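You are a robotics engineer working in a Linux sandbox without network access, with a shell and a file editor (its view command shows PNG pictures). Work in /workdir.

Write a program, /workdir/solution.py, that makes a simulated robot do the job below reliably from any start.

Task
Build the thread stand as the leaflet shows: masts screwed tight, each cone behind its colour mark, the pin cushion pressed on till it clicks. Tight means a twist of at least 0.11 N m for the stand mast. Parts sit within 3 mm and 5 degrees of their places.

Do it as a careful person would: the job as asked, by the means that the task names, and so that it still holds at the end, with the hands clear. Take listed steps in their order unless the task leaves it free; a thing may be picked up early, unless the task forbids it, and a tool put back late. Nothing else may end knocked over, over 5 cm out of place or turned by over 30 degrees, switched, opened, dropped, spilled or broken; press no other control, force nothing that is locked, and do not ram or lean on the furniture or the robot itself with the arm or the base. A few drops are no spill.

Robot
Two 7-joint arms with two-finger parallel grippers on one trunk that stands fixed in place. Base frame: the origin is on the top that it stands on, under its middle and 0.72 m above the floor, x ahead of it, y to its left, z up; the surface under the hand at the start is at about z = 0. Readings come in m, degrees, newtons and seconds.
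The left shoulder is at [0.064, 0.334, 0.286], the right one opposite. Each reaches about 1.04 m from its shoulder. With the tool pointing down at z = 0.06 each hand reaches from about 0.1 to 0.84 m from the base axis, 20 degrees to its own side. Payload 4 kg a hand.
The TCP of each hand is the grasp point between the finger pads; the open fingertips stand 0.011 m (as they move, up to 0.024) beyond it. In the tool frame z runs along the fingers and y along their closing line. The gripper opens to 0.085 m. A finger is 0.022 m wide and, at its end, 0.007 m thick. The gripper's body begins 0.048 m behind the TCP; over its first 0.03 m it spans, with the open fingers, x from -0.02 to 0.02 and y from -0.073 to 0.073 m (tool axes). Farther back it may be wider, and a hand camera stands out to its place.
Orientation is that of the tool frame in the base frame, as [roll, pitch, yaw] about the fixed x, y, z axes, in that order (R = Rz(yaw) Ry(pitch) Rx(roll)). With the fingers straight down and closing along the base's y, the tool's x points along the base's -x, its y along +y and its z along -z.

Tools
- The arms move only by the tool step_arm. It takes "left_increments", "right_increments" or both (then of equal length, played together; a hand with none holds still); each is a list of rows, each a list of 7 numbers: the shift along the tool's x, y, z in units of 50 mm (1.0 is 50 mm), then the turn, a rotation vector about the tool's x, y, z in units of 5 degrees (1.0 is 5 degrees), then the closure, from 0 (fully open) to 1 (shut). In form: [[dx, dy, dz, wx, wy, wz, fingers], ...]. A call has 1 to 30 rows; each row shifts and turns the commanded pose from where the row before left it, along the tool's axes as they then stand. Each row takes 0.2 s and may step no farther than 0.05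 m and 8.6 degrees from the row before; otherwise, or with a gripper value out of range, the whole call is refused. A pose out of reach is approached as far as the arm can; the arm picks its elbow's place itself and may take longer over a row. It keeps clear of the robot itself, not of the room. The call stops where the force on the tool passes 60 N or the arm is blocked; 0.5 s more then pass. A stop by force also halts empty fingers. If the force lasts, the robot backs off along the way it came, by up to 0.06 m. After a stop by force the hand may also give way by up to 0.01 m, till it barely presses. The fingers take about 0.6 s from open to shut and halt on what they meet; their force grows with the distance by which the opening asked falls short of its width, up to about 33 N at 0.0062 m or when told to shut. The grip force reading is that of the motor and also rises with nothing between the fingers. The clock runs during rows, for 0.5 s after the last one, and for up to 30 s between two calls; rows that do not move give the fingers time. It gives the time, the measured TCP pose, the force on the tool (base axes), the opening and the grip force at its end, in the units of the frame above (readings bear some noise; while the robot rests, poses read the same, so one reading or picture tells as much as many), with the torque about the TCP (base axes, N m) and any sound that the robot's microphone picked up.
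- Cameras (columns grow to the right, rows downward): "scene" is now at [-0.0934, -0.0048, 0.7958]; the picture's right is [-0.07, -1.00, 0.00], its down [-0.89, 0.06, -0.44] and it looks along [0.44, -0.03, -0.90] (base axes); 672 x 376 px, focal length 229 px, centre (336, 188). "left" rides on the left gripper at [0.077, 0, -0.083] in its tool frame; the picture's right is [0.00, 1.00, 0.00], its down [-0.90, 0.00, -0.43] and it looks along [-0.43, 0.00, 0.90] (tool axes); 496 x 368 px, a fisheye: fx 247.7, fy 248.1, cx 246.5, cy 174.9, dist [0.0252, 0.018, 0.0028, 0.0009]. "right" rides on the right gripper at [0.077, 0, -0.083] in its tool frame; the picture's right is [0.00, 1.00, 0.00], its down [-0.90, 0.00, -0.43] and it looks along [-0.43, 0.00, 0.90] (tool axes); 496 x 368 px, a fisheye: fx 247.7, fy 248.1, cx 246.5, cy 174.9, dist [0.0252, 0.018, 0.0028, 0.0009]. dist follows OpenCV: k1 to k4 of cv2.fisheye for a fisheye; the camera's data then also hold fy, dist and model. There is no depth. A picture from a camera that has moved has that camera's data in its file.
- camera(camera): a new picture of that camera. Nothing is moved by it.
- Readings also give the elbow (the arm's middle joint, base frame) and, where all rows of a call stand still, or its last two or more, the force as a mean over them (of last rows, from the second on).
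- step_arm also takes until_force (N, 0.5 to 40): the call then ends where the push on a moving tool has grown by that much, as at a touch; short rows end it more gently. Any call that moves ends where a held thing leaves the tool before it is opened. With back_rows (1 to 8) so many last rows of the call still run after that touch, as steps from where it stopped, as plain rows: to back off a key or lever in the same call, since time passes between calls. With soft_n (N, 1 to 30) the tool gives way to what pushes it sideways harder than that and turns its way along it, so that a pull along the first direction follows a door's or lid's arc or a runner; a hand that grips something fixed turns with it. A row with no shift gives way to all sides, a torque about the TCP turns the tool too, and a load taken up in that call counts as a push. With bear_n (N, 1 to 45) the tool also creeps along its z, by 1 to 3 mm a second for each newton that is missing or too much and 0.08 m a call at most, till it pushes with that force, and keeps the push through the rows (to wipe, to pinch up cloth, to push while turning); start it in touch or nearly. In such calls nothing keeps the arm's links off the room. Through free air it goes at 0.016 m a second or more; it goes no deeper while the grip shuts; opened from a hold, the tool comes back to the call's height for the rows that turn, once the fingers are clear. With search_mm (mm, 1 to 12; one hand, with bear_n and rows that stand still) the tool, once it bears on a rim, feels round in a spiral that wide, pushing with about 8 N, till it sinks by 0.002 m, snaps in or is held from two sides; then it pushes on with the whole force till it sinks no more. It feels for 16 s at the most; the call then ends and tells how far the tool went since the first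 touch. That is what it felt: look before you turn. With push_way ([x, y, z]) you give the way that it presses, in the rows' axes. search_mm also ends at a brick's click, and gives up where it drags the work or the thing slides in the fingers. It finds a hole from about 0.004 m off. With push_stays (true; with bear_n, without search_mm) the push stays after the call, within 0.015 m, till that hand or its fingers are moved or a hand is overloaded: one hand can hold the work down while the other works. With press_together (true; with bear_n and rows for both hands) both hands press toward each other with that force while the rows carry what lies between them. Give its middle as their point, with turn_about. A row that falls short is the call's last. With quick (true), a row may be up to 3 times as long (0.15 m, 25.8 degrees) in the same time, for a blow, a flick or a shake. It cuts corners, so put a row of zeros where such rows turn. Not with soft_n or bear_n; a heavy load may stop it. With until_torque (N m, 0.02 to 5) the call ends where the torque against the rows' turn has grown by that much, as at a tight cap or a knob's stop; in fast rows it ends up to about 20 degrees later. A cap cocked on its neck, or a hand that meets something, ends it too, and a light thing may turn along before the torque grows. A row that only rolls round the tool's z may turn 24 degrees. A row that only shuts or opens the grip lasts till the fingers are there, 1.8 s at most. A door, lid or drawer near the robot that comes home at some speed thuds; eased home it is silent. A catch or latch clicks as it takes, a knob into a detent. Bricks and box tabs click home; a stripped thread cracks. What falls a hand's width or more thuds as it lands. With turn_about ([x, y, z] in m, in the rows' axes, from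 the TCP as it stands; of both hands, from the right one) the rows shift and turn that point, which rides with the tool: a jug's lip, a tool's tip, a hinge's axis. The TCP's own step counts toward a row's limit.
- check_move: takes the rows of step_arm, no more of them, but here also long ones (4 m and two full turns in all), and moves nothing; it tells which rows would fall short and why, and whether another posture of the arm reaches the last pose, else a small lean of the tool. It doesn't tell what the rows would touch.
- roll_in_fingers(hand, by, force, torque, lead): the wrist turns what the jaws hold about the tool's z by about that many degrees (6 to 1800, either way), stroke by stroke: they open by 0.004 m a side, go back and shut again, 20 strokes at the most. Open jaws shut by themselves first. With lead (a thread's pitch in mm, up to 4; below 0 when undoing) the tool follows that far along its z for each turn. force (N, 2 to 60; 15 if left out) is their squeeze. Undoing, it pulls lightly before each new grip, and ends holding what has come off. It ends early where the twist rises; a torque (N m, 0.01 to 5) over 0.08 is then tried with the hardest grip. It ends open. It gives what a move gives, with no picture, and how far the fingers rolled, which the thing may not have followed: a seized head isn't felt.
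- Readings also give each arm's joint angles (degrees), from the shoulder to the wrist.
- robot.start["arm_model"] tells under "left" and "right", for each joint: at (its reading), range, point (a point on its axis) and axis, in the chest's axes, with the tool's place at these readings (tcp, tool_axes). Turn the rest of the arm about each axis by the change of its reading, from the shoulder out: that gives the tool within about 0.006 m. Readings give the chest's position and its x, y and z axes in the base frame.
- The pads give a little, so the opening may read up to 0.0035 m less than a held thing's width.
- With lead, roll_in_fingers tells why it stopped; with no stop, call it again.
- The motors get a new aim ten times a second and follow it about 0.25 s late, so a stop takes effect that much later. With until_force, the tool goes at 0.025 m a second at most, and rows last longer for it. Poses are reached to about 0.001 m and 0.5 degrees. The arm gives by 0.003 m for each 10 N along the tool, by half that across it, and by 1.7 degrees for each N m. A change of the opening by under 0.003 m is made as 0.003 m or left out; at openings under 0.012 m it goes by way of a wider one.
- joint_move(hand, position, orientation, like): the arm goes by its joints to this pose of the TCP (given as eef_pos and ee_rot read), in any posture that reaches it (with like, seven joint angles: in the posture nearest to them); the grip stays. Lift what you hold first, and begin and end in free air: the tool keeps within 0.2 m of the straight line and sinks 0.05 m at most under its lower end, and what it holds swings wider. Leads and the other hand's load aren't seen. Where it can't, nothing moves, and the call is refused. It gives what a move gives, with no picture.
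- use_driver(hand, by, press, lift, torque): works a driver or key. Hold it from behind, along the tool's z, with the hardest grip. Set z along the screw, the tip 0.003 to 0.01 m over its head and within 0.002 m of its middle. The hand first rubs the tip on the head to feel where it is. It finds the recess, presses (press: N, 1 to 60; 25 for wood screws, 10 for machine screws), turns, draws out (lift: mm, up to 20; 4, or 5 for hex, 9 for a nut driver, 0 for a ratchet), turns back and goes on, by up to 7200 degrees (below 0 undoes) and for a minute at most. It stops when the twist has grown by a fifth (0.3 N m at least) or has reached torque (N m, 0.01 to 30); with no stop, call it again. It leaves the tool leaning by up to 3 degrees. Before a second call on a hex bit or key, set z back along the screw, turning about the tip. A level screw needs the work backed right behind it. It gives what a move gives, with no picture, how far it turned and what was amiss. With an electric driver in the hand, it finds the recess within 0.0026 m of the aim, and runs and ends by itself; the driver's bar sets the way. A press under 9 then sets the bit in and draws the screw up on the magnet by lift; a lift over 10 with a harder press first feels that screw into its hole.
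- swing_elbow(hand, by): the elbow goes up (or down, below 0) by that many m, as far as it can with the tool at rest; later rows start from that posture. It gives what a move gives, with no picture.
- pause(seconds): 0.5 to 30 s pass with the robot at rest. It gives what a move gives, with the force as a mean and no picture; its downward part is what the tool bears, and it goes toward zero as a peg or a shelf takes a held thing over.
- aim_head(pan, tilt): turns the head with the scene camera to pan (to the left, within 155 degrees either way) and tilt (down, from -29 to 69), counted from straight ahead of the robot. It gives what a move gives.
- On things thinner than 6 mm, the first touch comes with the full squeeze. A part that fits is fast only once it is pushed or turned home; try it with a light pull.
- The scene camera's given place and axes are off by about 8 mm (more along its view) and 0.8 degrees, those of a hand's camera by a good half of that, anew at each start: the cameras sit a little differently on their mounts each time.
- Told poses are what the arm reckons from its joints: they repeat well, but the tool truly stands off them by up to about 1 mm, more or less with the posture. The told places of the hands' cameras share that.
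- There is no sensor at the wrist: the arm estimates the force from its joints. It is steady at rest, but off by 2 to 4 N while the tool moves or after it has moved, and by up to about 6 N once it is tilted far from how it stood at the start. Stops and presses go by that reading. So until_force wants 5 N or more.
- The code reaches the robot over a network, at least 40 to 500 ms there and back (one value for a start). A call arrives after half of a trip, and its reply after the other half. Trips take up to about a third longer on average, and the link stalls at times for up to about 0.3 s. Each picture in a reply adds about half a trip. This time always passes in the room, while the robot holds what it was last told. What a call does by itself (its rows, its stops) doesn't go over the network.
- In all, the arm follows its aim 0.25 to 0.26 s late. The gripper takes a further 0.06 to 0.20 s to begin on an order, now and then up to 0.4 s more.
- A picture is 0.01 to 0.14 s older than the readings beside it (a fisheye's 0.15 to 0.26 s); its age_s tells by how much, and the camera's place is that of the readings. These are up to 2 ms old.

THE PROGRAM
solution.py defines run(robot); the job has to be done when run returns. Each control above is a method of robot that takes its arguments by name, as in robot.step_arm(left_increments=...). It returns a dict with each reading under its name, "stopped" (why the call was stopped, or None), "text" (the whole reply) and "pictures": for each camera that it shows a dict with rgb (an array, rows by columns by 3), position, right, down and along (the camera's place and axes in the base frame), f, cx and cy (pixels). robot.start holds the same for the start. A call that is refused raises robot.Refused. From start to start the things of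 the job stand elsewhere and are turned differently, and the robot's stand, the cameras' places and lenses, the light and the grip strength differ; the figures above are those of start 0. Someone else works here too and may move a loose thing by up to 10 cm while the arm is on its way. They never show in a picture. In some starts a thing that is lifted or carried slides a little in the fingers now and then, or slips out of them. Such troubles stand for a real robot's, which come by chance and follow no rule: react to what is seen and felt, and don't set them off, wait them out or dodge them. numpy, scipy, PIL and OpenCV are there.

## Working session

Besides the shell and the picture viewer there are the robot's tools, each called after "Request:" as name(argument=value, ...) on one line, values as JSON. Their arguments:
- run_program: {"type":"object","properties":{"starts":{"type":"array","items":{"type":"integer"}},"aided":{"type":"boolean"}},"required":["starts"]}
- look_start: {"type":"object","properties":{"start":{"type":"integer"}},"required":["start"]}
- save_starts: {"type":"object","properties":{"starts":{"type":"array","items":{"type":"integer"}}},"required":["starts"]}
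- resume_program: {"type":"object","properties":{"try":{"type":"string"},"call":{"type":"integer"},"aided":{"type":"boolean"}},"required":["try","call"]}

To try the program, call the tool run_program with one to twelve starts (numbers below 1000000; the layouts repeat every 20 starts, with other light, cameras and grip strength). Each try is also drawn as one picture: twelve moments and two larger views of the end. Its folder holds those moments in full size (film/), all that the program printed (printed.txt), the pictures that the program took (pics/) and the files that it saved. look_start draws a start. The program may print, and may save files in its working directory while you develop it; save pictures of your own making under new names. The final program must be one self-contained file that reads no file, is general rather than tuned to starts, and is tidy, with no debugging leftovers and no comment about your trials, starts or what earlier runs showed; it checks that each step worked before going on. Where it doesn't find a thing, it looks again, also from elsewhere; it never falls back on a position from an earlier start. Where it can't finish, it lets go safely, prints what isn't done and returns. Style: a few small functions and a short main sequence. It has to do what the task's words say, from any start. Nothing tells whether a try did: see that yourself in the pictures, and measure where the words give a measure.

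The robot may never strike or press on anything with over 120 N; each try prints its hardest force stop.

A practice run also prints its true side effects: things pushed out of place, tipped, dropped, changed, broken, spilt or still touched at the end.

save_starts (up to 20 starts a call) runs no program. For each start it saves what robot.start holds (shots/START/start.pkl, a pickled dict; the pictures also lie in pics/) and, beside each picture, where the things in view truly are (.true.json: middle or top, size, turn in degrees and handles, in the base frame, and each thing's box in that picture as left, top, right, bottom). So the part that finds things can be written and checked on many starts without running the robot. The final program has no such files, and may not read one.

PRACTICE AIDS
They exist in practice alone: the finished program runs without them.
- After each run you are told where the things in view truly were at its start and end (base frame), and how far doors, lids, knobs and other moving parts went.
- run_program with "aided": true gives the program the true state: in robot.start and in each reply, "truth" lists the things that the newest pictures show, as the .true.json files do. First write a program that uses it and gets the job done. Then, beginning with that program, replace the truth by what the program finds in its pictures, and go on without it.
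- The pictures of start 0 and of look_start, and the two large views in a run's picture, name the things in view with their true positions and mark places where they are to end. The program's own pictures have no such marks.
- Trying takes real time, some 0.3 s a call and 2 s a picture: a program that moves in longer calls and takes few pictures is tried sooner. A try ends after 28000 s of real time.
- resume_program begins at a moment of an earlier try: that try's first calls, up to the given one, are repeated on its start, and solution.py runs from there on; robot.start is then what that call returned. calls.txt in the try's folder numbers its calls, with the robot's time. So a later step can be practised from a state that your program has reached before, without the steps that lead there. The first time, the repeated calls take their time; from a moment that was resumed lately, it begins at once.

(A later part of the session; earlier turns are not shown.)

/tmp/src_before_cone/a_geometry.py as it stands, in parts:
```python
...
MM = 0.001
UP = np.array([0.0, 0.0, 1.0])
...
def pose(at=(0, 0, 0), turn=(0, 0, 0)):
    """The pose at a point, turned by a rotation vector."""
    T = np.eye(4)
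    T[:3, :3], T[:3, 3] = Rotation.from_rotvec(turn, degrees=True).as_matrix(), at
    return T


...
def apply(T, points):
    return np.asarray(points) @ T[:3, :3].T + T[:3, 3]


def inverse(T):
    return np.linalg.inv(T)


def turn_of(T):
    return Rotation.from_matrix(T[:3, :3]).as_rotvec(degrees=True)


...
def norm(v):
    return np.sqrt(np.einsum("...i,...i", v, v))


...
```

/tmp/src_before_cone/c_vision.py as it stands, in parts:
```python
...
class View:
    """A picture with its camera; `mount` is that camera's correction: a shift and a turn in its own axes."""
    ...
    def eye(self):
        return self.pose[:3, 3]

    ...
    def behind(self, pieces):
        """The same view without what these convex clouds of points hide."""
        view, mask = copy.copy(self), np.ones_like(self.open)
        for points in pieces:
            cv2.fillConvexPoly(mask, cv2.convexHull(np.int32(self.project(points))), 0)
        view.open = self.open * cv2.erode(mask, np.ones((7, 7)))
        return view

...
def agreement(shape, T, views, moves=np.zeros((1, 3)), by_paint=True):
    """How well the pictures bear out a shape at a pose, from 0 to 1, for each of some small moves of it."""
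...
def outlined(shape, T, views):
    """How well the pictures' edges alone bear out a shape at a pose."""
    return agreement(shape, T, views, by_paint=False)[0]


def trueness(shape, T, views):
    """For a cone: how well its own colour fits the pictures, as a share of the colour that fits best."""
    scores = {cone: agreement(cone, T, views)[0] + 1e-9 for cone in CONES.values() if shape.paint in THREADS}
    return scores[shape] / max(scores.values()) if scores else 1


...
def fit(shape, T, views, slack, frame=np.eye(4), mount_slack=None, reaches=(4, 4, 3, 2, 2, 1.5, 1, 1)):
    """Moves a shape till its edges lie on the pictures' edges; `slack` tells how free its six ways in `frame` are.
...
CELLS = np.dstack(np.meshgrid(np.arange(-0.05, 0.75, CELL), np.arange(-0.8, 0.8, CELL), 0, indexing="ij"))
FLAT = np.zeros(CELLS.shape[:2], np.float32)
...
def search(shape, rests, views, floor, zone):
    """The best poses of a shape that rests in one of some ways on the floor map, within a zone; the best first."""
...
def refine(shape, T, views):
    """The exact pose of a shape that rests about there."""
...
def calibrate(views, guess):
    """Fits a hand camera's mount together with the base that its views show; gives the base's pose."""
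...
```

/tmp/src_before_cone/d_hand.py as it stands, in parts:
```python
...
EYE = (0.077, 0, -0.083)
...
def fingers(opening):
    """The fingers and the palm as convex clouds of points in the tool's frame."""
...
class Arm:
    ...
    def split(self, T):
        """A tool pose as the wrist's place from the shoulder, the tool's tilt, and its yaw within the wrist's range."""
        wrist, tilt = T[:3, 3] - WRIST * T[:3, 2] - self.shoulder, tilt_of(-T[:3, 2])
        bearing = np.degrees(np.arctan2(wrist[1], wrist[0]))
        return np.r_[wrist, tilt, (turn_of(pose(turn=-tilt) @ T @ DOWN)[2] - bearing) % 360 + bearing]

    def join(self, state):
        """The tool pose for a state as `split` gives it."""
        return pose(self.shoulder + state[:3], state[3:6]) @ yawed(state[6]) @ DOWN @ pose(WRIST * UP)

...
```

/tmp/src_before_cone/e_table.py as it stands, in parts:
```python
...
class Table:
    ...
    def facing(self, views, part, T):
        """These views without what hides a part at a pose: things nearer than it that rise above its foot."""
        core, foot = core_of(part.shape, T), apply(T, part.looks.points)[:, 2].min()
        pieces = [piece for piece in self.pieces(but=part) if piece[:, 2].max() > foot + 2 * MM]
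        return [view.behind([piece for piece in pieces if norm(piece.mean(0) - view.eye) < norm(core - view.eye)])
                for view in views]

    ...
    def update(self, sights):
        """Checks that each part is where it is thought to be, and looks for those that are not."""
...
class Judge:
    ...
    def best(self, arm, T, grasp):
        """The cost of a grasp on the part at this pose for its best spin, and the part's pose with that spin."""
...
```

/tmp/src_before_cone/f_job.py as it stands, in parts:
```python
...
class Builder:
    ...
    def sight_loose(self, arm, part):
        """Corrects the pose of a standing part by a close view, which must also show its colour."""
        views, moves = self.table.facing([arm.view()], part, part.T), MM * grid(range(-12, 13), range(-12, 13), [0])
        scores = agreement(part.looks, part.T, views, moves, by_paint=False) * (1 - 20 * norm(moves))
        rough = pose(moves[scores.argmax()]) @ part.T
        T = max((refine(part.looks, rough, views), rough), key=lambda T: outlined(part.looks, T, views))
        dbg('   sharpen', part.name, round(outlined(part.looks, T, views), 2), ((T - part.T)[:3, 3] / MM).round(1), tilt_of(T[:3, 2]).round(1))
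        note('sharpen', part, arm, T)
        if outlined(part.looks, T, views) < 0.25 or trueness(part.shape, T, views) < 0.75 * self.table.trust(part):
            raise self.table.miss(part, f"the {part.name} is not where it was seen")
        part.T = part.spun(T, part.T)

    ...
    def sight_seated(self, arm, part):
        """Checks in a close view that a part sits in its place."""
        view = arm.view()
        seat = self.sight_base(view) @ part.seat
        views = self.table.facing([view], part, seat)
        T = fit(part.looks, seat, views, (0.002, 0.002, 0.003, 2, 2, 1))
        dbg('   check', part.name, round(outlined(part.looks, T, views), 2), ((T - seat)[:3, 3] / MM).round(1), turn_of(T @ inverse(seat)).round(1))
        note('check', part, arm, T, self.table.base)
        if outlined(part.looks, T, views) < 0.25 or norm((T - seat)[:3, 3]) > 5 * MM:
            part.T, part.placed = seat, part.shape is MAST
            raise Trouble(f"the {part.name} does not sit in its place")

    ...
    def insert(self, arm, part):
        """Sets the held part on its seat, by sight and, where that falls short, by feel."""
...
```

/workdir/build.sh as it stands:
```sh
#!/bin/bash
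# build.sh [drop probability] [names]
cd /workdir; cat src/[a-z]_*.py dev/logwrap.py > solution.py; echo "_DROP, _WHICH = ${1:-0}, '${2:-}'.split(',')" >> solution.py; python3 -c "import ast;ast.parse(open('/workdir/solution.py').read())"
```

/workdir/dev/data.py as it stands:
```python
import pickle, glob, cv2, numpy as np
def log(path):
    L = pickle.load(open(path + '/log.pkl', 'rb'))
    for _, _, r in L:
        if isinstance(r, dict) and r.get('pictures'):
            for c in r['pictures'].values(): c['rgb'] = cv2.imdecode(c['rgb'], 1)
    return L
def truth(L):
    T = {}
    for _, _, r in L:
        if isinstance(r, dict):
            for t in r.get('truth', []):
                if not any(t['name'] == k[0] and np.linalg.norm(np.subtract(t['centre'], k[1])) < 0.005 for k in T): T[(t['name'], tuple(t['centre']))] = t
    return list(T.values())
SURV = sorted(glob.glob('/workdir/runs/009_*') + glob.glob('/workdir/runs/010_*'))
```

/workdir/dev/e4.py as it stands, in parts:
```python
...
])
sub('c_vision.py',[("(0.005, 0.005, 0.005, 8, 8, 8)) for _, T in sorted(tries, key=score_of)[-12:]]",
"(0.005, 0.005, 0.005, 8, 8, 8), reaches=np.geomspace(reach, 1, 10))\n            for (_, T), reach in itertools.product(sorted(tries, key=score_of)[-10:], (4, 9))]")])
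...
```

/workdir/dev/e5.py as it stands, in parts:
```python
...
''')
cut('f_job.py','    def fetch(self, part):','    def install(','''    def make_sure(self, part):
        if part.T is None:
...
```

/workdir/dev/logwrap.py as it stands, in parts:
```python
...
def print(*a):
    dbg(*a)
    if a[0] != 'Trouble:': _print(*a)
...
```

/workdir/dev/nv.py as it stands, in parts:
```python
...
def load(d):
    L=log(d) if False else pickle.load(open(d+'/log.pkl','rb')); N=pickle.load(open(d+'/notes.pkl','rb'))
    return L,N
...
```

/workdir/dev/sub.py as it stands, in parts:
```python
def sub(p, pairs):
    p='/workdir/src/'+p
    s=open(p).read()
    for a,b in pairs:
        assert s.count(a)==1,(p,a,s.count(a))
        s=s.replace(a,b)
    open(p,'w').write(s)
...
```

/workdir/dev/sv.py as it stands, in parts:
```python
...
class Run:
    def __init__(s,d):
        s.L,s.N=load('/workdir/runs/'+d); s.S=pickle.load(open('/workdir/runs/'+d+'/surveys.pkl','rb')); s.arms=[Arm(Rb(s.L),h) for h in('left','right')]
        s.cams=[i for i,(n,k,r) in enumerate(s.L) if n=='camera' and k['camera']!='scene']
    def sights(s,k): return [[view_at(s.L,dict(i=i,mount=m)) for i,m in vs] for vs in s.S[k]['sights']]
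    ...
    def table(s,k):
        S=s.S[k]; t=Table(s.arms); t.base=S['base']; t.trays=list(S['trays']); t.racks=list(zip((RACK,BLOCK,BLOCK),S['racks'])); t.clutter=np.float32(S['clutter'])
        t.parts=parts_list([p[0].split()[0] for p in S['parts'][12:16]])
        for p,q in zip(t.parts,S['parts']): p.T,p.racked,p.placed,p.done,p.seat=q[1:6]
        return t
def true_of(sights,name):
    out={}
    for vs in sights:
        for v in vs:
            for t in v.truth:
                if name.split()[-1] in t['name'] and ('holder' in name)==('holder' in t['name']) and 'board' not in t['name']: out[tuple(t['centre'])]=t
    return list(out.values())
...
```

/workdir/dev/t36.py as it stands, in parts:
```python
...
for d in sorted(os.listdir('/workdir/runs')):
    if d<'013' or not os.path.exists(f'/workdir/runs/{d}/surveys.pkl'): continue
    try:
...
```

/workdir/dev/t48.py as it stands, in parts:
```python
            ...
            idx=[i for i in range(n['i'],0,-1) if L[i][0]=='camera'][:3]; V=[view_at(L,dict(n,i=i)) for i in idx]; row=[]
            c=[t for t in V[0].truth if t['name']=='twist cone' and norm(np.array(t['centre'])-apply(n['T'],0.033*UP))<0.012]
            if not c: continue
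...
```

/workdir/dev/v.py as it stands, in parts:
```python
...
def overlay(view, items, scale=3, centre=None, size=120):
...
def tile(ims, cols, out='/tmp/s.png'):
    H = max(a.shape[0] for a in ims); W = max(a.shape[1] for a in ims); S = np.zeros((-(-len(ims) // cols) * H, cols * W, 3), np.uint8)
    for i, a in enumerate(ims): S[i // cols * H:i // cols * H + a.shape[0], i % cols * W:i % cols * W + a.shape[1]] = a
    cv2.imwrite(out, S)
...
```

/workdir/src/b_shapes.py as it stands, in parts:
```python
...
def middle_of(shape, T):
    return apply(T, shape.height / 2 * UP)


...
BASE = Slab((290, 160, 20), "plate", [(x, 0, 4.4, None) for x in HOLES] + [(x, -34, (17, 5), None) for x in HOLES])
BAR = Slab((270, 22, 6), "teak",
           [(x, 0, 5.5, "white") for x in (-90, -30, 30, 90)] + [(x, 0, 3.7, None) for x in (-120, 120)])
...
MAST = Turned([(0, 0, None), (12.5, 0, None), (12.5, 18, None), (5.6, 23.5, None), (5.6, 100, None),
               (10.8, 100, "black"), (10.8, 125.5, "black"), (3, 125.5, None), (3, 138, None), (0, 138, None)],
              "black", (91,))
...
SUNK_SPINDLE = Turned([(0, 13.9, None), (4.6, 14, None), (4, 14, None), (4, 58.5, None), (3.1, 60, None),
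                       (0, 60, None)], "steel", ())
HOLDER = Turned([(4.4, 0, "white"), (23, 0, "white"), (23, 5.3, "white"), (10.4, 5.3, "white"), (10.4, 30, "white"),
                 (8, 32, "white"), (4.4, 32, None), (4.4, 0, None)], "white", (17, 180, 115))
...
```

```bash
cd /workdir/dev && cat > t52.py <<'E'
from sv import *
for d in sorted(os.listdir('/workdir/runs')):
    if d<'018' or not os.path.exists(f'/workdir/runs/{d}/surveys.pkl'): continue
    try:
        R=Run(d); t=R.table(0); S=R.sights(0)
    except Exception as e: print(d,repr(e)); continue
    t.parts=[p for p in t.parts if p.shape.radius>0.02 and p.shape is not HOLDER and p.shape is not BAR]
    t.update(S); row=[]
    for p in t.parts:
        tr=true_of(S,'twist cone'); e=min(norm(np.array(x['centre'])-middle_of(p.shape,p.T)) for x in tr)/MM
        row.append('%s %.2f %.1fmm tr %.2f'%(p.name[:5],max(agreement(p.shape,p.T,t.facing(v,p,p.T))[0] for v in S),e,trueness(p.shape,p.T,S[1])))
    print(d,' | '.join(row),flush=True)
E
OMP_NUM_THREADS=1 timeout 560 python3 t52.py
```

```text
018_start7 blue  0.57 1.2mm tr 1.00 | red c 0.48 1.8mm tr 1.00 | cream 0.44 1.0mm tr 1.00 | green 0.54 1.3mm tr 1.00
018_start8 blue  0.55 1.5mm tr 1.00 | red c 0.57 1.6mm tr 1.00 | cream 0.44 1.6mm tr 1.00 | green 0.55 1.5mm tr 1.00
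019_start12 blue  0.40 6.3mm tr 1.00 | red c 0.52 2.4mm tr 1.00 | cream 0.35 1.7mm tr 1.00 | green 0.57 1.7mm tr 1.00
019_start9 blue  0.56 0.9mm tr 1.00 | red c 0.43 1.7mm tr 1.00 | cream 0.38 0.9mm tr 1.00 | green 0.52 0.9mm tr 1.00
020_start13 blue  0.52 0.9mm tr 1.00 | red c 0.48 0.8mm tr 1.00 | cream 0.43 1.0mm tr 1.00 | green 0.49 0.7mm tr 1.00
020_start14 blue  0.56 1.0mm tr 1.00 | red c 0.51 0.5mm tr 1.00 | cream 0.38 0.7mm tr 1.00 | green 0.55 0.9mm tr 1.00
021_start15 blue  0.55 0.6mm tr 1.00 | red c 0.54 0.7mm tr 1.00 | cream 0.42 0.6mm tr 1.00 | green 0.52 0.7mm tr 1.00
021_start16 blue  0.56 0.4mm tr 1.00 | red c 0.55 1.1mm tr 1.00 | cream 0.47 0.5mm tr 1.00 | green 0.53 1.0mm tr 1.00
022_start18 blue  0.48 0.8mm tr 1.00 | red c 0.43 0.4mm tr 1.00 | cream 0.43 0.5mm tr 1.00 | green 0.46 0.2mm tr 1.00
022_start19 blue  0.52 0.8mm tr 1.00 | red c 0.51 0.9mm tr 1.00 | cream 0.41 1.1mm tr 1.00 | green 0.50 0.5mm tr 1.00
023_start40 blue  0.51 0.8mm tr 1.00 | red c 0.41 2.9mm tr 1.00 | cream 0.41 1.3mm tr 1.00 | green 0.51 0.8mm tr 1.00
023_start43 blue  0.50 1.1mm tr 1.00 | red c 0.45 1.5mm tr 1.00 | cream 0.41 0.8mm tr 1.00 | green 0.46 1.3mm tr 1.00
023_start44 blue  0.52 0.8mm tr 1.00 | red c 0.49 0.3mm tr 1.00 | cream 0.44 0.7mm tr 1.00 | green 0.46 0.8mm tr 1.00
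023_start50 blue  0.56 1.0mm tr 1.00 | red c 0.57 1.1mm tr 1.00 | cream 0.41 0.9mm tr 1.00 | green 0.56 2.1mm tr 1.00
023_start51 blue  0.55 0.5mm tr 1.00 | red c 0.51 1.2mm tr 1.00 | cream 0.43 1.0mm tr 1.00 | green 0.51 1.4mm tr 1.00
023_start53 blue  0.55 1.7mm tr 1.00 | red c 0.55 1.5mm tr 1.00 | cream 0.44 1.6mm tr 1.00 | green 0.55 1.6mm tr 1.00
025_start65 blue  0.53 1.7mm tr 1.00 | red c 0.46 1.5mm tr 1.00 | cream 0.42 1.3mm tr 1.00 | green 0.46 1.1mm tr 1.00
026_start65 blue  0.51 1.4mm tr 1.00 | red c 0.46 1.5mm tr 1.00 | cream 0.41 1.4mm tr 1.00 | green 0.47 1.1mm tr 1.00
026_start69 blue  0.57 0.8mm tr 1.00 | red c 0.44 0.9mm tr 1.00 | cream 0.40 0.9mm tr 1.00 | green 0.55 0.8mm tr 1.00
```

```bash
cd /workdir/runs/027_start72 && cat printed.txt && ls pics | wc -l && grep -n -iE "stop|left the|thud|heard|search" calls.txt | head -40; head -5 calls.txt; ls
```

```text
In place: mast
In place: mast
Trouble: the spindle does not sit in its place
Trouble: the spindle does not go on its seat
Trouble: the spindle is not where it was seen
In place: spindle
In place: spindle
In place: spindle
In place: spindle
In place: cone holder
In place: cone holder
Trouble: the cone holder is not where it was seen
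In place: cone holder
In place: cone holder
In place: thimble
In place: pin cushion
In place: blue cone
In place: red cone
In place: cream cone
In place: green cone
In place: guide bar
The thread stand is built.
468
1 4.8 s joint_move
2 9.3 s joint_move
3 10.7 s aim_head
4 11.0 s camera
5 17.9 s step_arm
calls.txt
film
film.png
pics
printed.txt
solution.py
```

```bash
cd /workdir/runs/027_start72 && ls pics/*.png | xargs -n1 basename | tr '\n' ' ' | cut -c1-2200; echo; grep -n camera calls.txt | sed -n 30,50p | tr '\n' ';'; cat pics/$(ls pics | grep json | sed -n 40p)
```

```text
000_left.png 000_right.png 000_scene.png 005_scene.png 009_left.png 012_left.png 016_left.png 018_left.png 021_left.png 024_left.png 027_left.png 030_left.png 032_left.png 035_left.png 042_right.png 044_right.png 048_right.png 051_right.png 053_right.png 057_right.png 059_right.png 062_right.png 064_right.png 067_right.png 075_right.png 083_right.png 085_right.png 091_right.png 094_right.png 152_right.png 157_right.png 163_right.png 166_right.png 171_right.png 174_right.png 229_right.png 235_left.png 242_left.png 244_left.png 249_left.png 258_left.png 260_left.png 263_left.png 265_left.png 267_left.png 270_left.png 272_left.png 274_left.png 277_left.png 279_left.png 284_right.png 286_right.png 289_right.png 291_right.png 294_right.png 297_right.png 299_right.png 301_right.png 303_right.png 305_right.png 310_right.png 312_right.png 314_right.png 323_right.png 329_right.png 331_right.png 336_right.png 344_right.png 363_left.png 365_left.png 368_left.png 370_left.png 372_left.png 375_left.png 377_left.png 379_left.png 381_left.png 383_left.png 389_right.png 391_right.png 394_right.png 396_right.png 398_right.png 401_right.png 403_right.png 405_right.png 407_right.png 410_right.png 414_right.png 416_right.png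 418_right.png 436_right.png 446_left.png 448_left.png 451_left.png 453_left.png 455_left.png 457_left.png 459_left.png 461_left.png 463_left.png 465_left.png 469_left.png 472_left.png 474_left.png 476_left.png 478_left.png 480_left.png 485_right.png 487_right.png 490_right.png 492_right.png 494_right.png 496_right.png 499_right.png 501_right.png 503_right.png 505_right.png 508_right.png 511_right.png 513_right.png 515_right.png 517_right.png 519_right.png 527_left.png 529_left.png 531_left.png 549_right.png 556_right.png 558_right.png 563_right.png 570_right.png 576_left.png 583_left.png 585_left.png 590_left.png 593_left.png 600_left.png 602_left.png 608_left.png 612_left.png 620_left.png 622_left.png 627_left.png 630_left.png 636_left.png 638_left.png 644_left.png 647_left.png 654_left.png 656_left.png 661_left.png 664_left.png 672_left.png 674_left.png 678_left.png 680_left.png 682_left.png 685_left.png 687_left.png 689_left.png 691_left.png 693_left.png 698

134:134 379.0 s camera;139:139 387.0 s camera;142:142 392.0 s camera;190:190 567.7 s camera;196:196 584.2 s camera;202:202 598.6 s camera;204:204 601.0 s camera;209:209 609.7 s camera;217:217 628.2 s camera;219:219 632.2 s camera;222:222 637.6 s camera;224:224 641.6 s camera;226:226 644.8 s camera;229:229 649.7 s camera;231:231 652.7 s camera;233:233 657.2 s camera;235:235 660.3 s camera;237:237 663.7 s camera;242:242 680.0 s camera;244:244 684.0 s camera;247:247 689.4 s camera;{"position": [0.2985, 0.0449, 0.1641], "right": [-0.6425, 0.7663, -0.007], "down": [0.5312, 0.4518, 0.7167], "along": [0.5523, 0.4568, -0.6973], "f": 247.7, "cx": 246.5, "cy": 174.9, "fy": 248.1, "dist": [0.0252, 0.018, 0.0028, 0.0009], "model": "fisheye", "age_s": 0.21}
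```

```bash
cd /workdir/runs/027_start72 && cat > /tmp/tl.py <<'E'
import sys,cv2,glob,numpy as np
d=sys.argv[1]; ims=[]
for n in sys.argv[3:]:
    f=glob.glob(f'{d}/pics/{int(n):03d}_*.png')[0]; im=cv2.imread(f)[::-1,::-1].copy(); cv2.putText(im,f.split('/')[-1],(5,20),0,0.6,(0,255,255),2); ims.append(im)
c=int(sys.argv[2]); ims+=[ims[0]*0]*(-len(ims)%c)
cv2.imwrite('/tmp/s.png',np.vstack([np.hstack(ims[i:i+c]) for i in range(0,len(ims),c)]))
E
python3 /tmp/tl.py . 4 235 242 244 249 310 312 314 323 329 331 336 344
```

```text
(no output)
```

View /tmp/s.png

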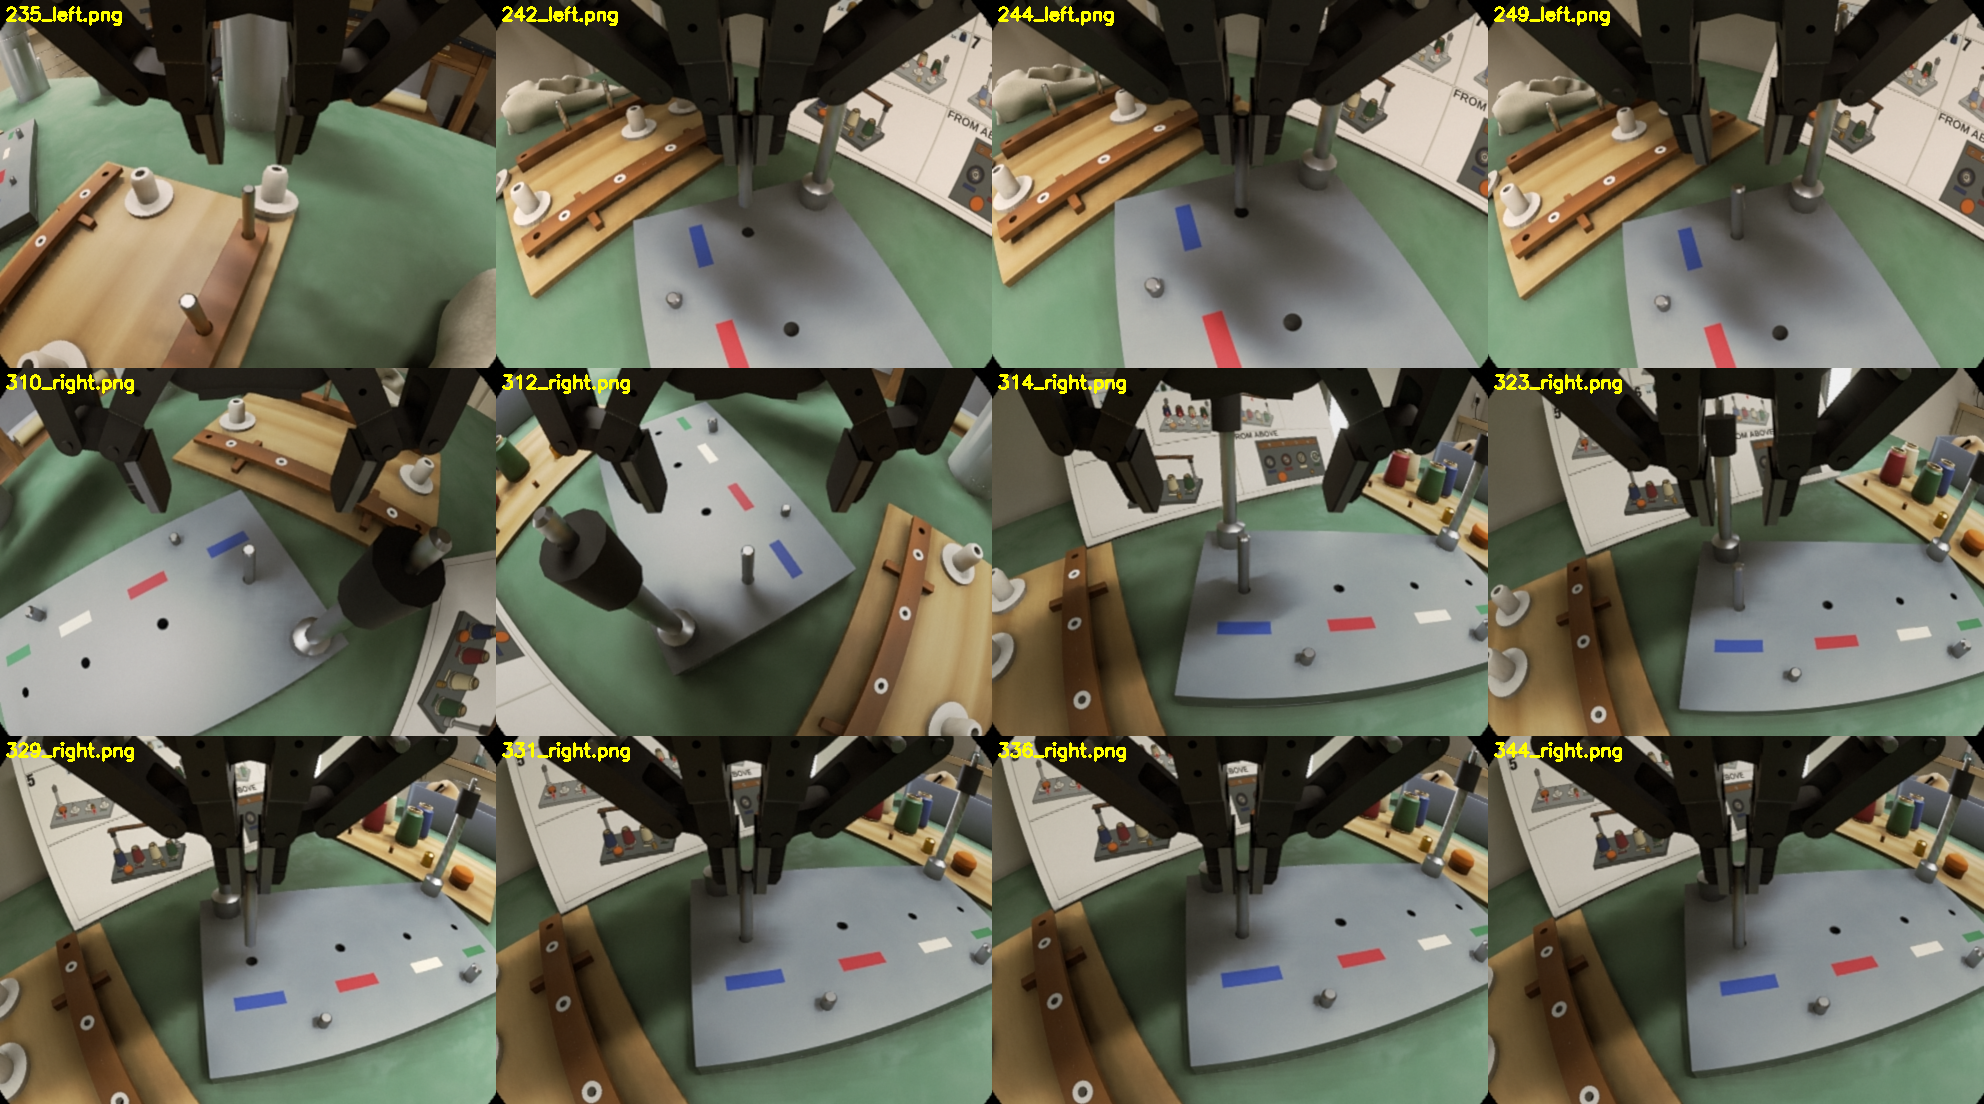

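```bash
cd /workdir/dev && cat > uv.py <<'E'
"""views from an unaided run's pictures"""
from v import *
import json
CAM=np.eye(4); CAM[:3,:3]=Rotation.from_matrix(np.array([[0,1,0],[-.9,0,-.43],[-.43,0,.9]]).T).as_matrix(); CAM[:3,3]=EYE
def uview(d,n,mount,opening=0.085):
    f=glob.glob(f'/workdir/runs/{d}/pics/{n:03d}_*.png')[0]; p=json.load(open(f[:-4]+'.json')); p['rgb']=cv2.imread(f)[:,:,::-1]
    v=View(p,mount); tool=v.told@inverse(CAM); w=v.behind([apply(tool,b) for b in fingers(opening)] if 'dist' in p else []); w.tool=tool; return w
def numbers(d): return sorted((int(os.path.basename(f)[:3] if os.path.basename(f)[3]=='_' else os.path.basename(f)[:4]),f.split('_')[-1][:-4]) for f in glob.glob(f'/workdir/runs/{d}/pics/*.png'))[3:]
def ucal(d):
    N=numbers(d); scene=uview(d,N[0][0],np.zeros(6)); ahead=(abs(CELLS[...,0]-0.3)<0.2)&(abs(CELLS[...,1])<0.35)
    base=max(search(BASE,sum(BASE.rests,[]),[scene],FLAT,ahead),key=rating)[1]; M={}
    for h,first in (('left',1),('right',11)):
        M[h]=np.zeros(6); base=calibrate([uview(d,n,M[h]) for n,_ in N[first:first+4]],base)
    return M,base
E
cat > t53.py <<'E'
from uv import *
d='027_start72'; M,base=ucal(d); v=uview(d,249,M['left'],0.026)
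base=fit(BASE,base,[v],(0.005,0.005,0.0015,0.2,0.2,2),reaches=(10,8,6,4,3,2,2,1.5,1,1))
ims=[]
for x in (-108,108):
    seat=base@pose(np.array((x,0,6))*MM); T=fit(SUNK_SPINDLE,seat,[v],(0.002,0.002,0.003,2,2,1))
    print(x,outlined(SUNK_SPINDLE,seat,[v]),outlined(SUNK_SPINDLE,T,[v]),(T-seat)[:3,3]/MM,turn_of(T@inverse(seat)))
    if outlined(SUNK_SPINDLE,seat,[v])>0.05: ims+=[overlay(v,[(SUNK_SPINDLE,t)] if t is not None else [],8,apply(seat,0.035*UP),80) for t in (None,seat,T)]
tile(ims,3)
E
OMP_NUM_THREADS=1 python3 t53.py
```

```text
-108 0.41550221650496766 0.21432971176893809 [ 0.5  -0.21 -0.51] [-2.39 -2.65 -0.12]
108 0.0 0.0 [0. 0. 0.] [-0.  0.  0.]
```

View /tmp/s.png

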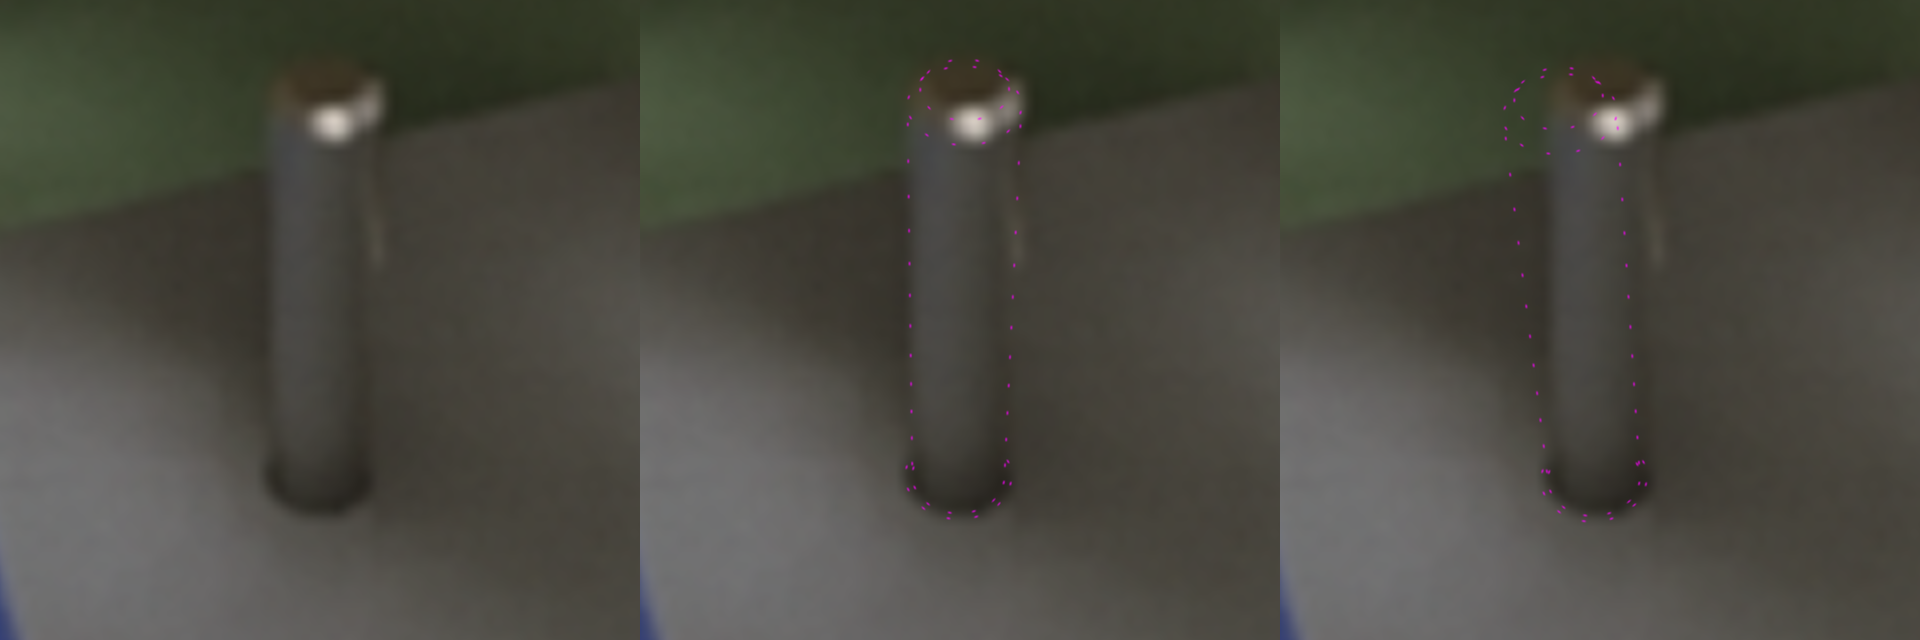

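```bash
cd /workdir && python3 - <<'E'
import sys; sys.path.insert(0,'dev')
from sub import *
sub('f_job.py',[('''        """Checks in a close view that a part sits in its place."""
''','''        """Checks in a close view that a part sits in its place; if it fails to twice, it counts as loose again."""
'''),('''        T = fit(part.looks, seat, views, (0.002, 0.002, 0.003, 2, 2, 1))
''','''        T = likeliest(part.looks, (fit(part.looks, seat, views, (0.002, 0.002, 0.003, 2, 2, 1)), seat), views)
'''),('''            part.T, part.placed = seat, part.shape is MAST
''','''            part.T, part.placed = seat, part.shape is MAST or not part.doubted
'''),('''        T = max((refine(part.looks, rough, views), rough), key=lambda T: outlined(part.looks, T, views))
''','''        T = likeliest(part.looks, (refine(part.looks, rough, views), rough), views)
''')])
sub('c_vision.py',[('''def trueness(shape, T, views):''','''def likeliest(shape, poses, views):
    """The one of some poses of a shape that the pictures' edges bear out best."""
    return max(poses, key=lambda T: outlined(shape, T, views))


def trueness(shape, T, views):''')])
E
cd runs/027_start72; ls pics/*.png | xargs -n1 basename | tr '\n' ' ' | cut -c2100-2900; cd ../027_start70; cat printed.txt | head -14;  ls pics/*.png | xargs -n1 basename | tr '\n' ' ' | cut -c480-1400
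```

```text
ft.png 680_left.png 682_left.png 685_left.png 687_left.png 689_left.png 691_left.png 693_left.png 698_right.png 700_right.png 703_right.png 705_right.png 707_right.png 710_right.png 712_right.png 714_right.png 716_right.png 718_right.png 725_left.png 727_left.png 729_left.png 733_left.png 739_left.png 741_left.png 746_left.png 750_left.png 758_left.png 760_left.png 765_left.png 772_right.png 779_right.png 781_right.png 786_right.png 790_right.png 797_right.png 799_right.png 805_right.png 812_right.png 822_right.png 826_right.png 833_right.png 835_right.png 840_right.png 844_right.png 852_right.png 854_right.png 859_right.png 863_right.png 870_right.png 872_right.png 877_right.png 881_right.png 888_right.png 890_right.png 896_right.png 901_left.png 907_left.png 909_left.png 914_left.png 922_
In place: mast
In place: mast
In place: spindle
In place: spindle
In place: spindle
In place: spindle
In place: cone holder
Trouble: the cone holder is not where it was seen
In place: cone holder
In place: cone holder
In place: cone holder
In place: thimble
In place: pin cushion
In place: blue cone
184_right.png 238_right.png 244_left.png 253_left.png 255_left.png 260_left.png 265_left.png 271_left.png 273_left.png 278_left.png 282_left.png 289_left.png 291_left.png 296_left.png 300_left.png 308_left.png 310_left.png 316_left.png 320_left.png 328_left.png 330_left.png 336_left.png 340_left.png 348_left.png 351_left.png 354_left.png 356_left.png 358_left.png 361_left.png 363_left.png 365_left.png 367_left.png 369_left.png 375_right.png 377_right.png 380_right.png 382_right.png 384_right.png 387_right.png 389_right.png 391_right.png 393_right.png 395_right.png 402_left.png 404_left.png 406_left.png 410_left.png 418_left.png 420_left.png 425_left.png 429_left.png 435_left.png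 437_left.png 443_left.png 450_left.png 457_left.png 466_right.png 477_right.png 479_right.png 484_right.png 487_right.png 489_right.png 492_right.png 512_left.png 514_left.png 516_left.png 530_left.png 532_left.png 534_left.png 540_r
```

```bash
cd /workdir/runs && python3 /tmp/tl.py 027_start72 4 30 519 664 672 && cp /tmp/s.png /tmp/a.png && python3 /tmp/tl.py 027_start70 4 $(ls 027_start70/pics/0[23]*_left.png | xargs -n1 basename | cut -c1-3 | sed -n 3p) 336 340 363 && python3 -c "
import cv2,numpy as np; cv2.imwrite('/tmp/s.png',np.vstack([cv2.imread('/tmp/a.png'),cv2.imread('/tmp/s.png')]))"
```

```text
(no output)
```

View /tmp/s.png

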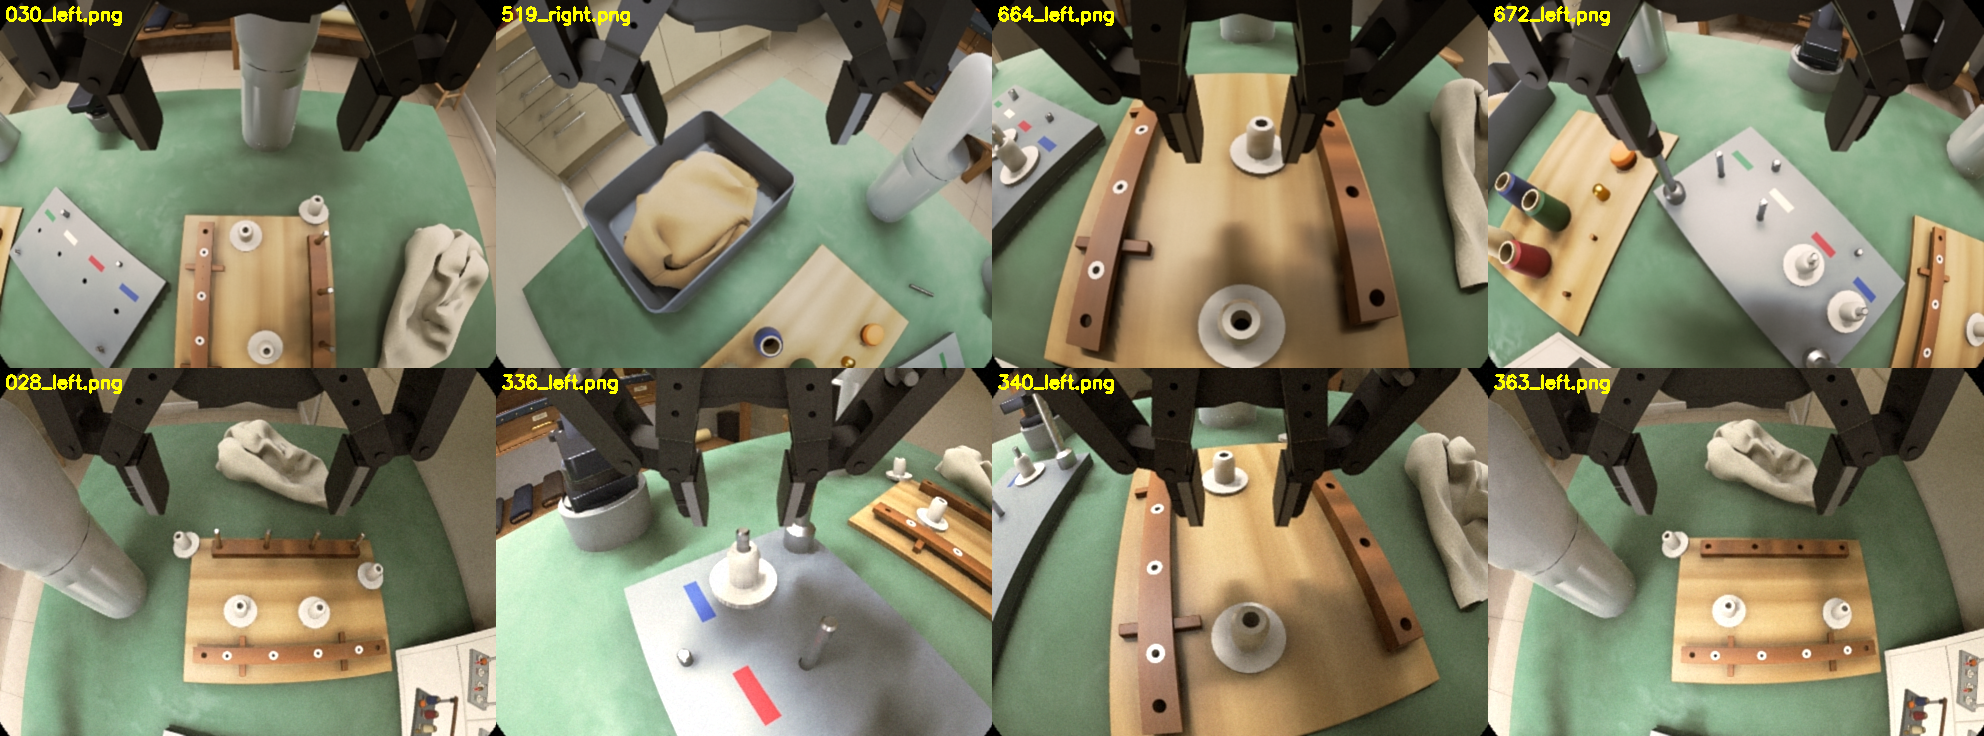

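```bash
cd /workdir && ./build.sh 1 green
```

```text
(no output)
```

Request:
run_program(starts=[41,42,47], aided=true)

```text
start 41: the program ran to its end; ended at 1407 s after 606 calls; force stops 0; side effects: none; picture: runs/028_start41/film.png
truly, at the start (base frame, m): thread stand base middle [0.245, -0.085, 0.018], turned 23.0 degrees; spindle middle [0.22, 0.295, 0.038], turned 90.0 degrees; cone holder middle [0.189, 0.211, 0.024], turned 175.0 degrees; twist cone middle [0.336, -0.43, 0.041], turned 88.0 degrees; spindle middle [0.29, 0.295, 0.038], turned 90.0 degrees; cone holder middle [0.287, 0.222, 0.024], turned 90.0 degrees; twist cone middle [0.419, -0.359, 0.041], turned 88.0 degrees; spindle middle [0.36, 0.295, 0.038], turned 90.0 degrees; cone holder middle [0.385, 0.246, 0.024], turned -57.0 degrees; twist cone middle [0.416, -0.434, 0.041], turned 88.0 degrees; spindle middle [0.43, 0.295, 0.038], turned 90.0 degrees; cone holder middle [0.489, 0.233, 0.021], turned 82.0 degrees; twist cone middle [0.352, -0.362, 0.041], turned -165.0 degrees; thread guide bar middle [0.325, 0.137, 0.019], turned 0.0 degrees; thimble middle [0.174, -0.417, 0.02], turned -20.0 degrees; stand mast middle [0.422, -0.289, 0.077], turned 88.0 degrees
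truly, at the end (base frame, m): thread stand base middle [0.245, -0.086, 0.018], turned 23.0 degrees; cone holder middle [0.278, -0.072, 0.036], turned 88.0 degrees; twist cone middle [0.146, -0.128, 0.058], turned -169.0 degrees; cone holder middle [0.146, -0.128, 0.036], turned 111.0 degrees; twist cone middle [0.212, -0.1, 0.058], turned -170.0 degrees; cone holder middle [0.212, -0.099, 0.036], turned 16.0 degrees; twist cone middle [0.278, -0.072, 0.058], turned 110.0 degrees; cone holder middle [0.345, -0.045, 0.036], turned -76.0 degrees; twist cone middle [0.345, -0.044, 0.058], turned 99.0 degrees; thread guide bar middle [0.221, -0.031, 0.148], turned 23.0 degrees; thimble middle [0.334, -0.112, 0.032], turned -38.0 degrees; stand mast middle [0.332, 0.016, 0.089], turned 131.0 degrees; stand mast middle [0.111, -0.077, 0.089], turned 81.0 degrees; pin cushion middle [0.201, -0.167, 0.035], turned 100.0 degrees; pressing cloth middle [0.294, 0.501, 0.024], its own corners [[0.284, 0.48, 0.017], [0.22, 0.605, 0.011], [0.257, 0.588, 0.03], [0.432, 0.398, 0.001]], 28% lying open; cone board middle [0.309, -0.359, 0.01], turned -92.0 degrees
In place: mast
In place: mast
In place: spindle
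In place: spindle
In place: spindle
In place: spindle
In place: cone holder
In place: cone holder
In place: cone holder
In place: cone holder
In place: thimble
In place: pin cushion
In place: blue cone
In place: red cone
In place: cream cone
In place: green cone
In place: guide bar
The thread stand is built.

start 42: the program ran to its end; ended at 1954 s after 826 calls; force stops 0; side effects: none; picture: runs/028_start42/film.png
truly, at the start (base frame, m): thread stand base middle [0.335, 0.062, 0.018], turned -15.0 degrees; spindle middle [0.252, 0.39, 0.038], turned 89.0 degrees; cone holder middle [0.104, 0.43, 0.016], turned 139.0 degrees; twist cone middle [0.393, -0.333, 0.041], turned 86.0 degrees; spindle middle [0.322, 0.389, 0.038], turned 89.0 degrees; cone holder middle [0.319, 0.316, 0.024], turned 89.0 degrees; twist cone middle [0.478, -0.264, 0.041], turned 86.0 degrees; spindle middle [0.392, 0.389, 0.038], turned 89.0 degrees; cone holder middle [0.411, 0.308, 0.024], turned 110.0 degrees; twist cone middle [0.473, -0.338, 0.041], turned 86.0 degrees; spindle middle [0.462, 0.388, 0.038], turned 89.0 degrees; cone holder middle [0.484, 0.329, 0.024], turned 80.0 degrees; twist cone middle [0.398, -0.258, 0.041], turned 86.0 degrees; thread guide bar middle [0.355, 0.231, 0.019], turned -1.0 degrees; thimble middle [0.32, -0.153, 0.02], turned -64.0 degrees; stand mast middle [0.483, -0.194, 0.077], turned 86.0 degrees
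truly, at the end (base frame, m): thread stand base middle [0.334, 0.062, 0.018], turned -15.0 degrees; cone holder middle [0.44, 0.034, 0.036], turned -106.0 degrees; twist cone middle [0.229, 0.087, 0.058], turned 74.0 degrees; cone holder middle [0.229, 0.088, 0.036], turned 77.0 degrees; twist cone middle [0.299, 0.07, 0.058], turned 166.0 degrees; cone holder middle [0.299, 0.07, 0.036], turned 85.0 degrees; twist cone middle [0.369, 0.053, 0.058], turned 57.0 degrees; cone holder middle [0.368, 0.052, 0.036], turned -35.0 degrees; twist cone middle [0.438, 0.034, 0.058], turned 107.0 degrees; thread guide bar middle [0.35, 0.12, 0.148], turned -15.0 degrees; thimble middle [0.388, -0.013, 0.032], turned 141.0 degrees; stand mast middle [0.233, 0.15, 0.089], turned 141.0 degrees; stand mast middle [0.465, 0.089, 0.089], turned 101.0 degrees; pin cushion middle [0.25, 0.024, 0.035], turned 31.0 degrees; beige shorts middle [0.366, -0.574, 0.038], its own corners (two of the hem, then the upper outer ends) [[0.376, -0.528, 0.005], [0.246, -0.537, 0.005], [0.248, -0.642, 0.01], [0.396, -0.667, 0.006]], the middle of its top edge [0.29, -0.594, 0.005], 18% lying open; work basket middle [0.345, -0.58, 0.045], turned 0.0 degrees
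In place: mast
In place: mast
In place: spindle
In place: spindle
In place: spindle
In place: spindle
In place: cone holder
In place: cone holder
In place: cone holder
In place: cone holder
In place: thimble
In place: pin cushion
In place: blue cone
In place: red cone
In place: cream cone
In place: green cone
In place: guide bar
The thread stand is built.

start 47: the program ran to its end; ended at 1684 s after 717 calls; force stops 0; side effects: none; picture: runs/028_start47/film.png
truly, at the start (base frame, m): thread stand base middle [0.235, -0.031, 0.018], turned -113.0 degrees; spindle middle [0.22, 0.345, 0.038], turned 90.0 degrees; cone holder middle [0.167, 0.257, 0.022], turned 125.0 degrees; twist cone middle [0.355, -0.39, 0.041], turned 90.0 degrees; spindle middle [0.29, 0.345, 0.038], turned 90.0 degrees; cone holder middle [0.265, 0.243, 0.024], turned 17.0 degrees; twist cone middle [0.434, -0.298, 0.041], turned 69.0 degrees; spindle middle [0.36, 0.345, 0.038], turned 90.0 degrees; cone holder middle [0.388, 0.268, 0.024], turned 154.0 degrees; twist cone middle [0.435, -0.39, 0.041], turned 90.0 degrees; spindle middle [0.43, 0.345, 0.038], turned 90.0 degrees; cone holder middle [0.47, 0.256, 0.024], turned 23.0 degrees; twist cone middle [0.363, -0.306, 0.041], turned -146.0 degrees; thread guide bar middle [0.325, 0.187, 0.019], turned 0.0 degrees; thimble middle [0.268, -0.395, 0.02], turned 104.0 degrees; stand mast middle [0.435, -0.245, 0.077], turned 90.0 degrees
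truly, at the end (base frame, m): thread stand base middle [0.235, -0.031, 0.018], turned -113.0 degrees; cone holder middle [0.222, -0.065, 0.036], turned -153.0 degrees; twist cone middle [0.277, 0.069, 0.058], turned -84.0 degrees; cone holder middle [0.277, 0.069, 0.036], turned -36.0 degrees; twist cone middle [0.248, 0.002, 0.058], turned 116.0 degrees; cone holder middle [0.25, 0.002, 0.036], turned 71.0 degrees; twist cone middle [0.221, -0.064, 0.058], turned 157.0 degrees; cone holder middle [0.193, -0.13, 0.036], turned 140.0 degrees; twist cone middle [0.193, -0.129, 0.058], turned -147.0 degrees; thread guide bar middle [0.29, -0.055, 0.148], turned -113.0 degrees; thimble middle [0.153, -0.075, 0.032], turned 176.0 degrees; stand mast middle [0.337, 0.056, 0.089], turned 137.0 degrees; stand mast middle [0.244, -0.165, 0.089], turned 107.0 degrees; pin cushion middle [0.21, 0.058, 0.035], turned 8.0 degrees; pressing cloth middle [0.294, 0.551, 0.024], its own corners [[0.284, 0.53, 0.017], [0.22, 0.655, 0.011], [0.257, 0.638, 0.03], [0.432, 0.448, 0.001]], 28% lying open; beige shorts middle [0.316, -0.624, 0.038], its own corners (two of the hem, then the upper outer ends) [[0.326, -0.578, 0.005], [0.196, -0.587, 0.005], [0.198, -0.692, 0.01], [0.346, -0.717, 0.006]], the middle of its top edge [0.24, -0.644, 0.005], 18% lying open
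In place: mast
In place: mast
In place: spindle
In place: spindle
In place: spindle
In place: spindle
In place: cone holder
In place: cone holder
In place: cone holder
In place: cone holder
In place: thimble
In place: pin cushion
In place: blue cone
In place: red cone
In place: cream cone
In place: green cone
In place: guide bar
The thread stand is built.
```

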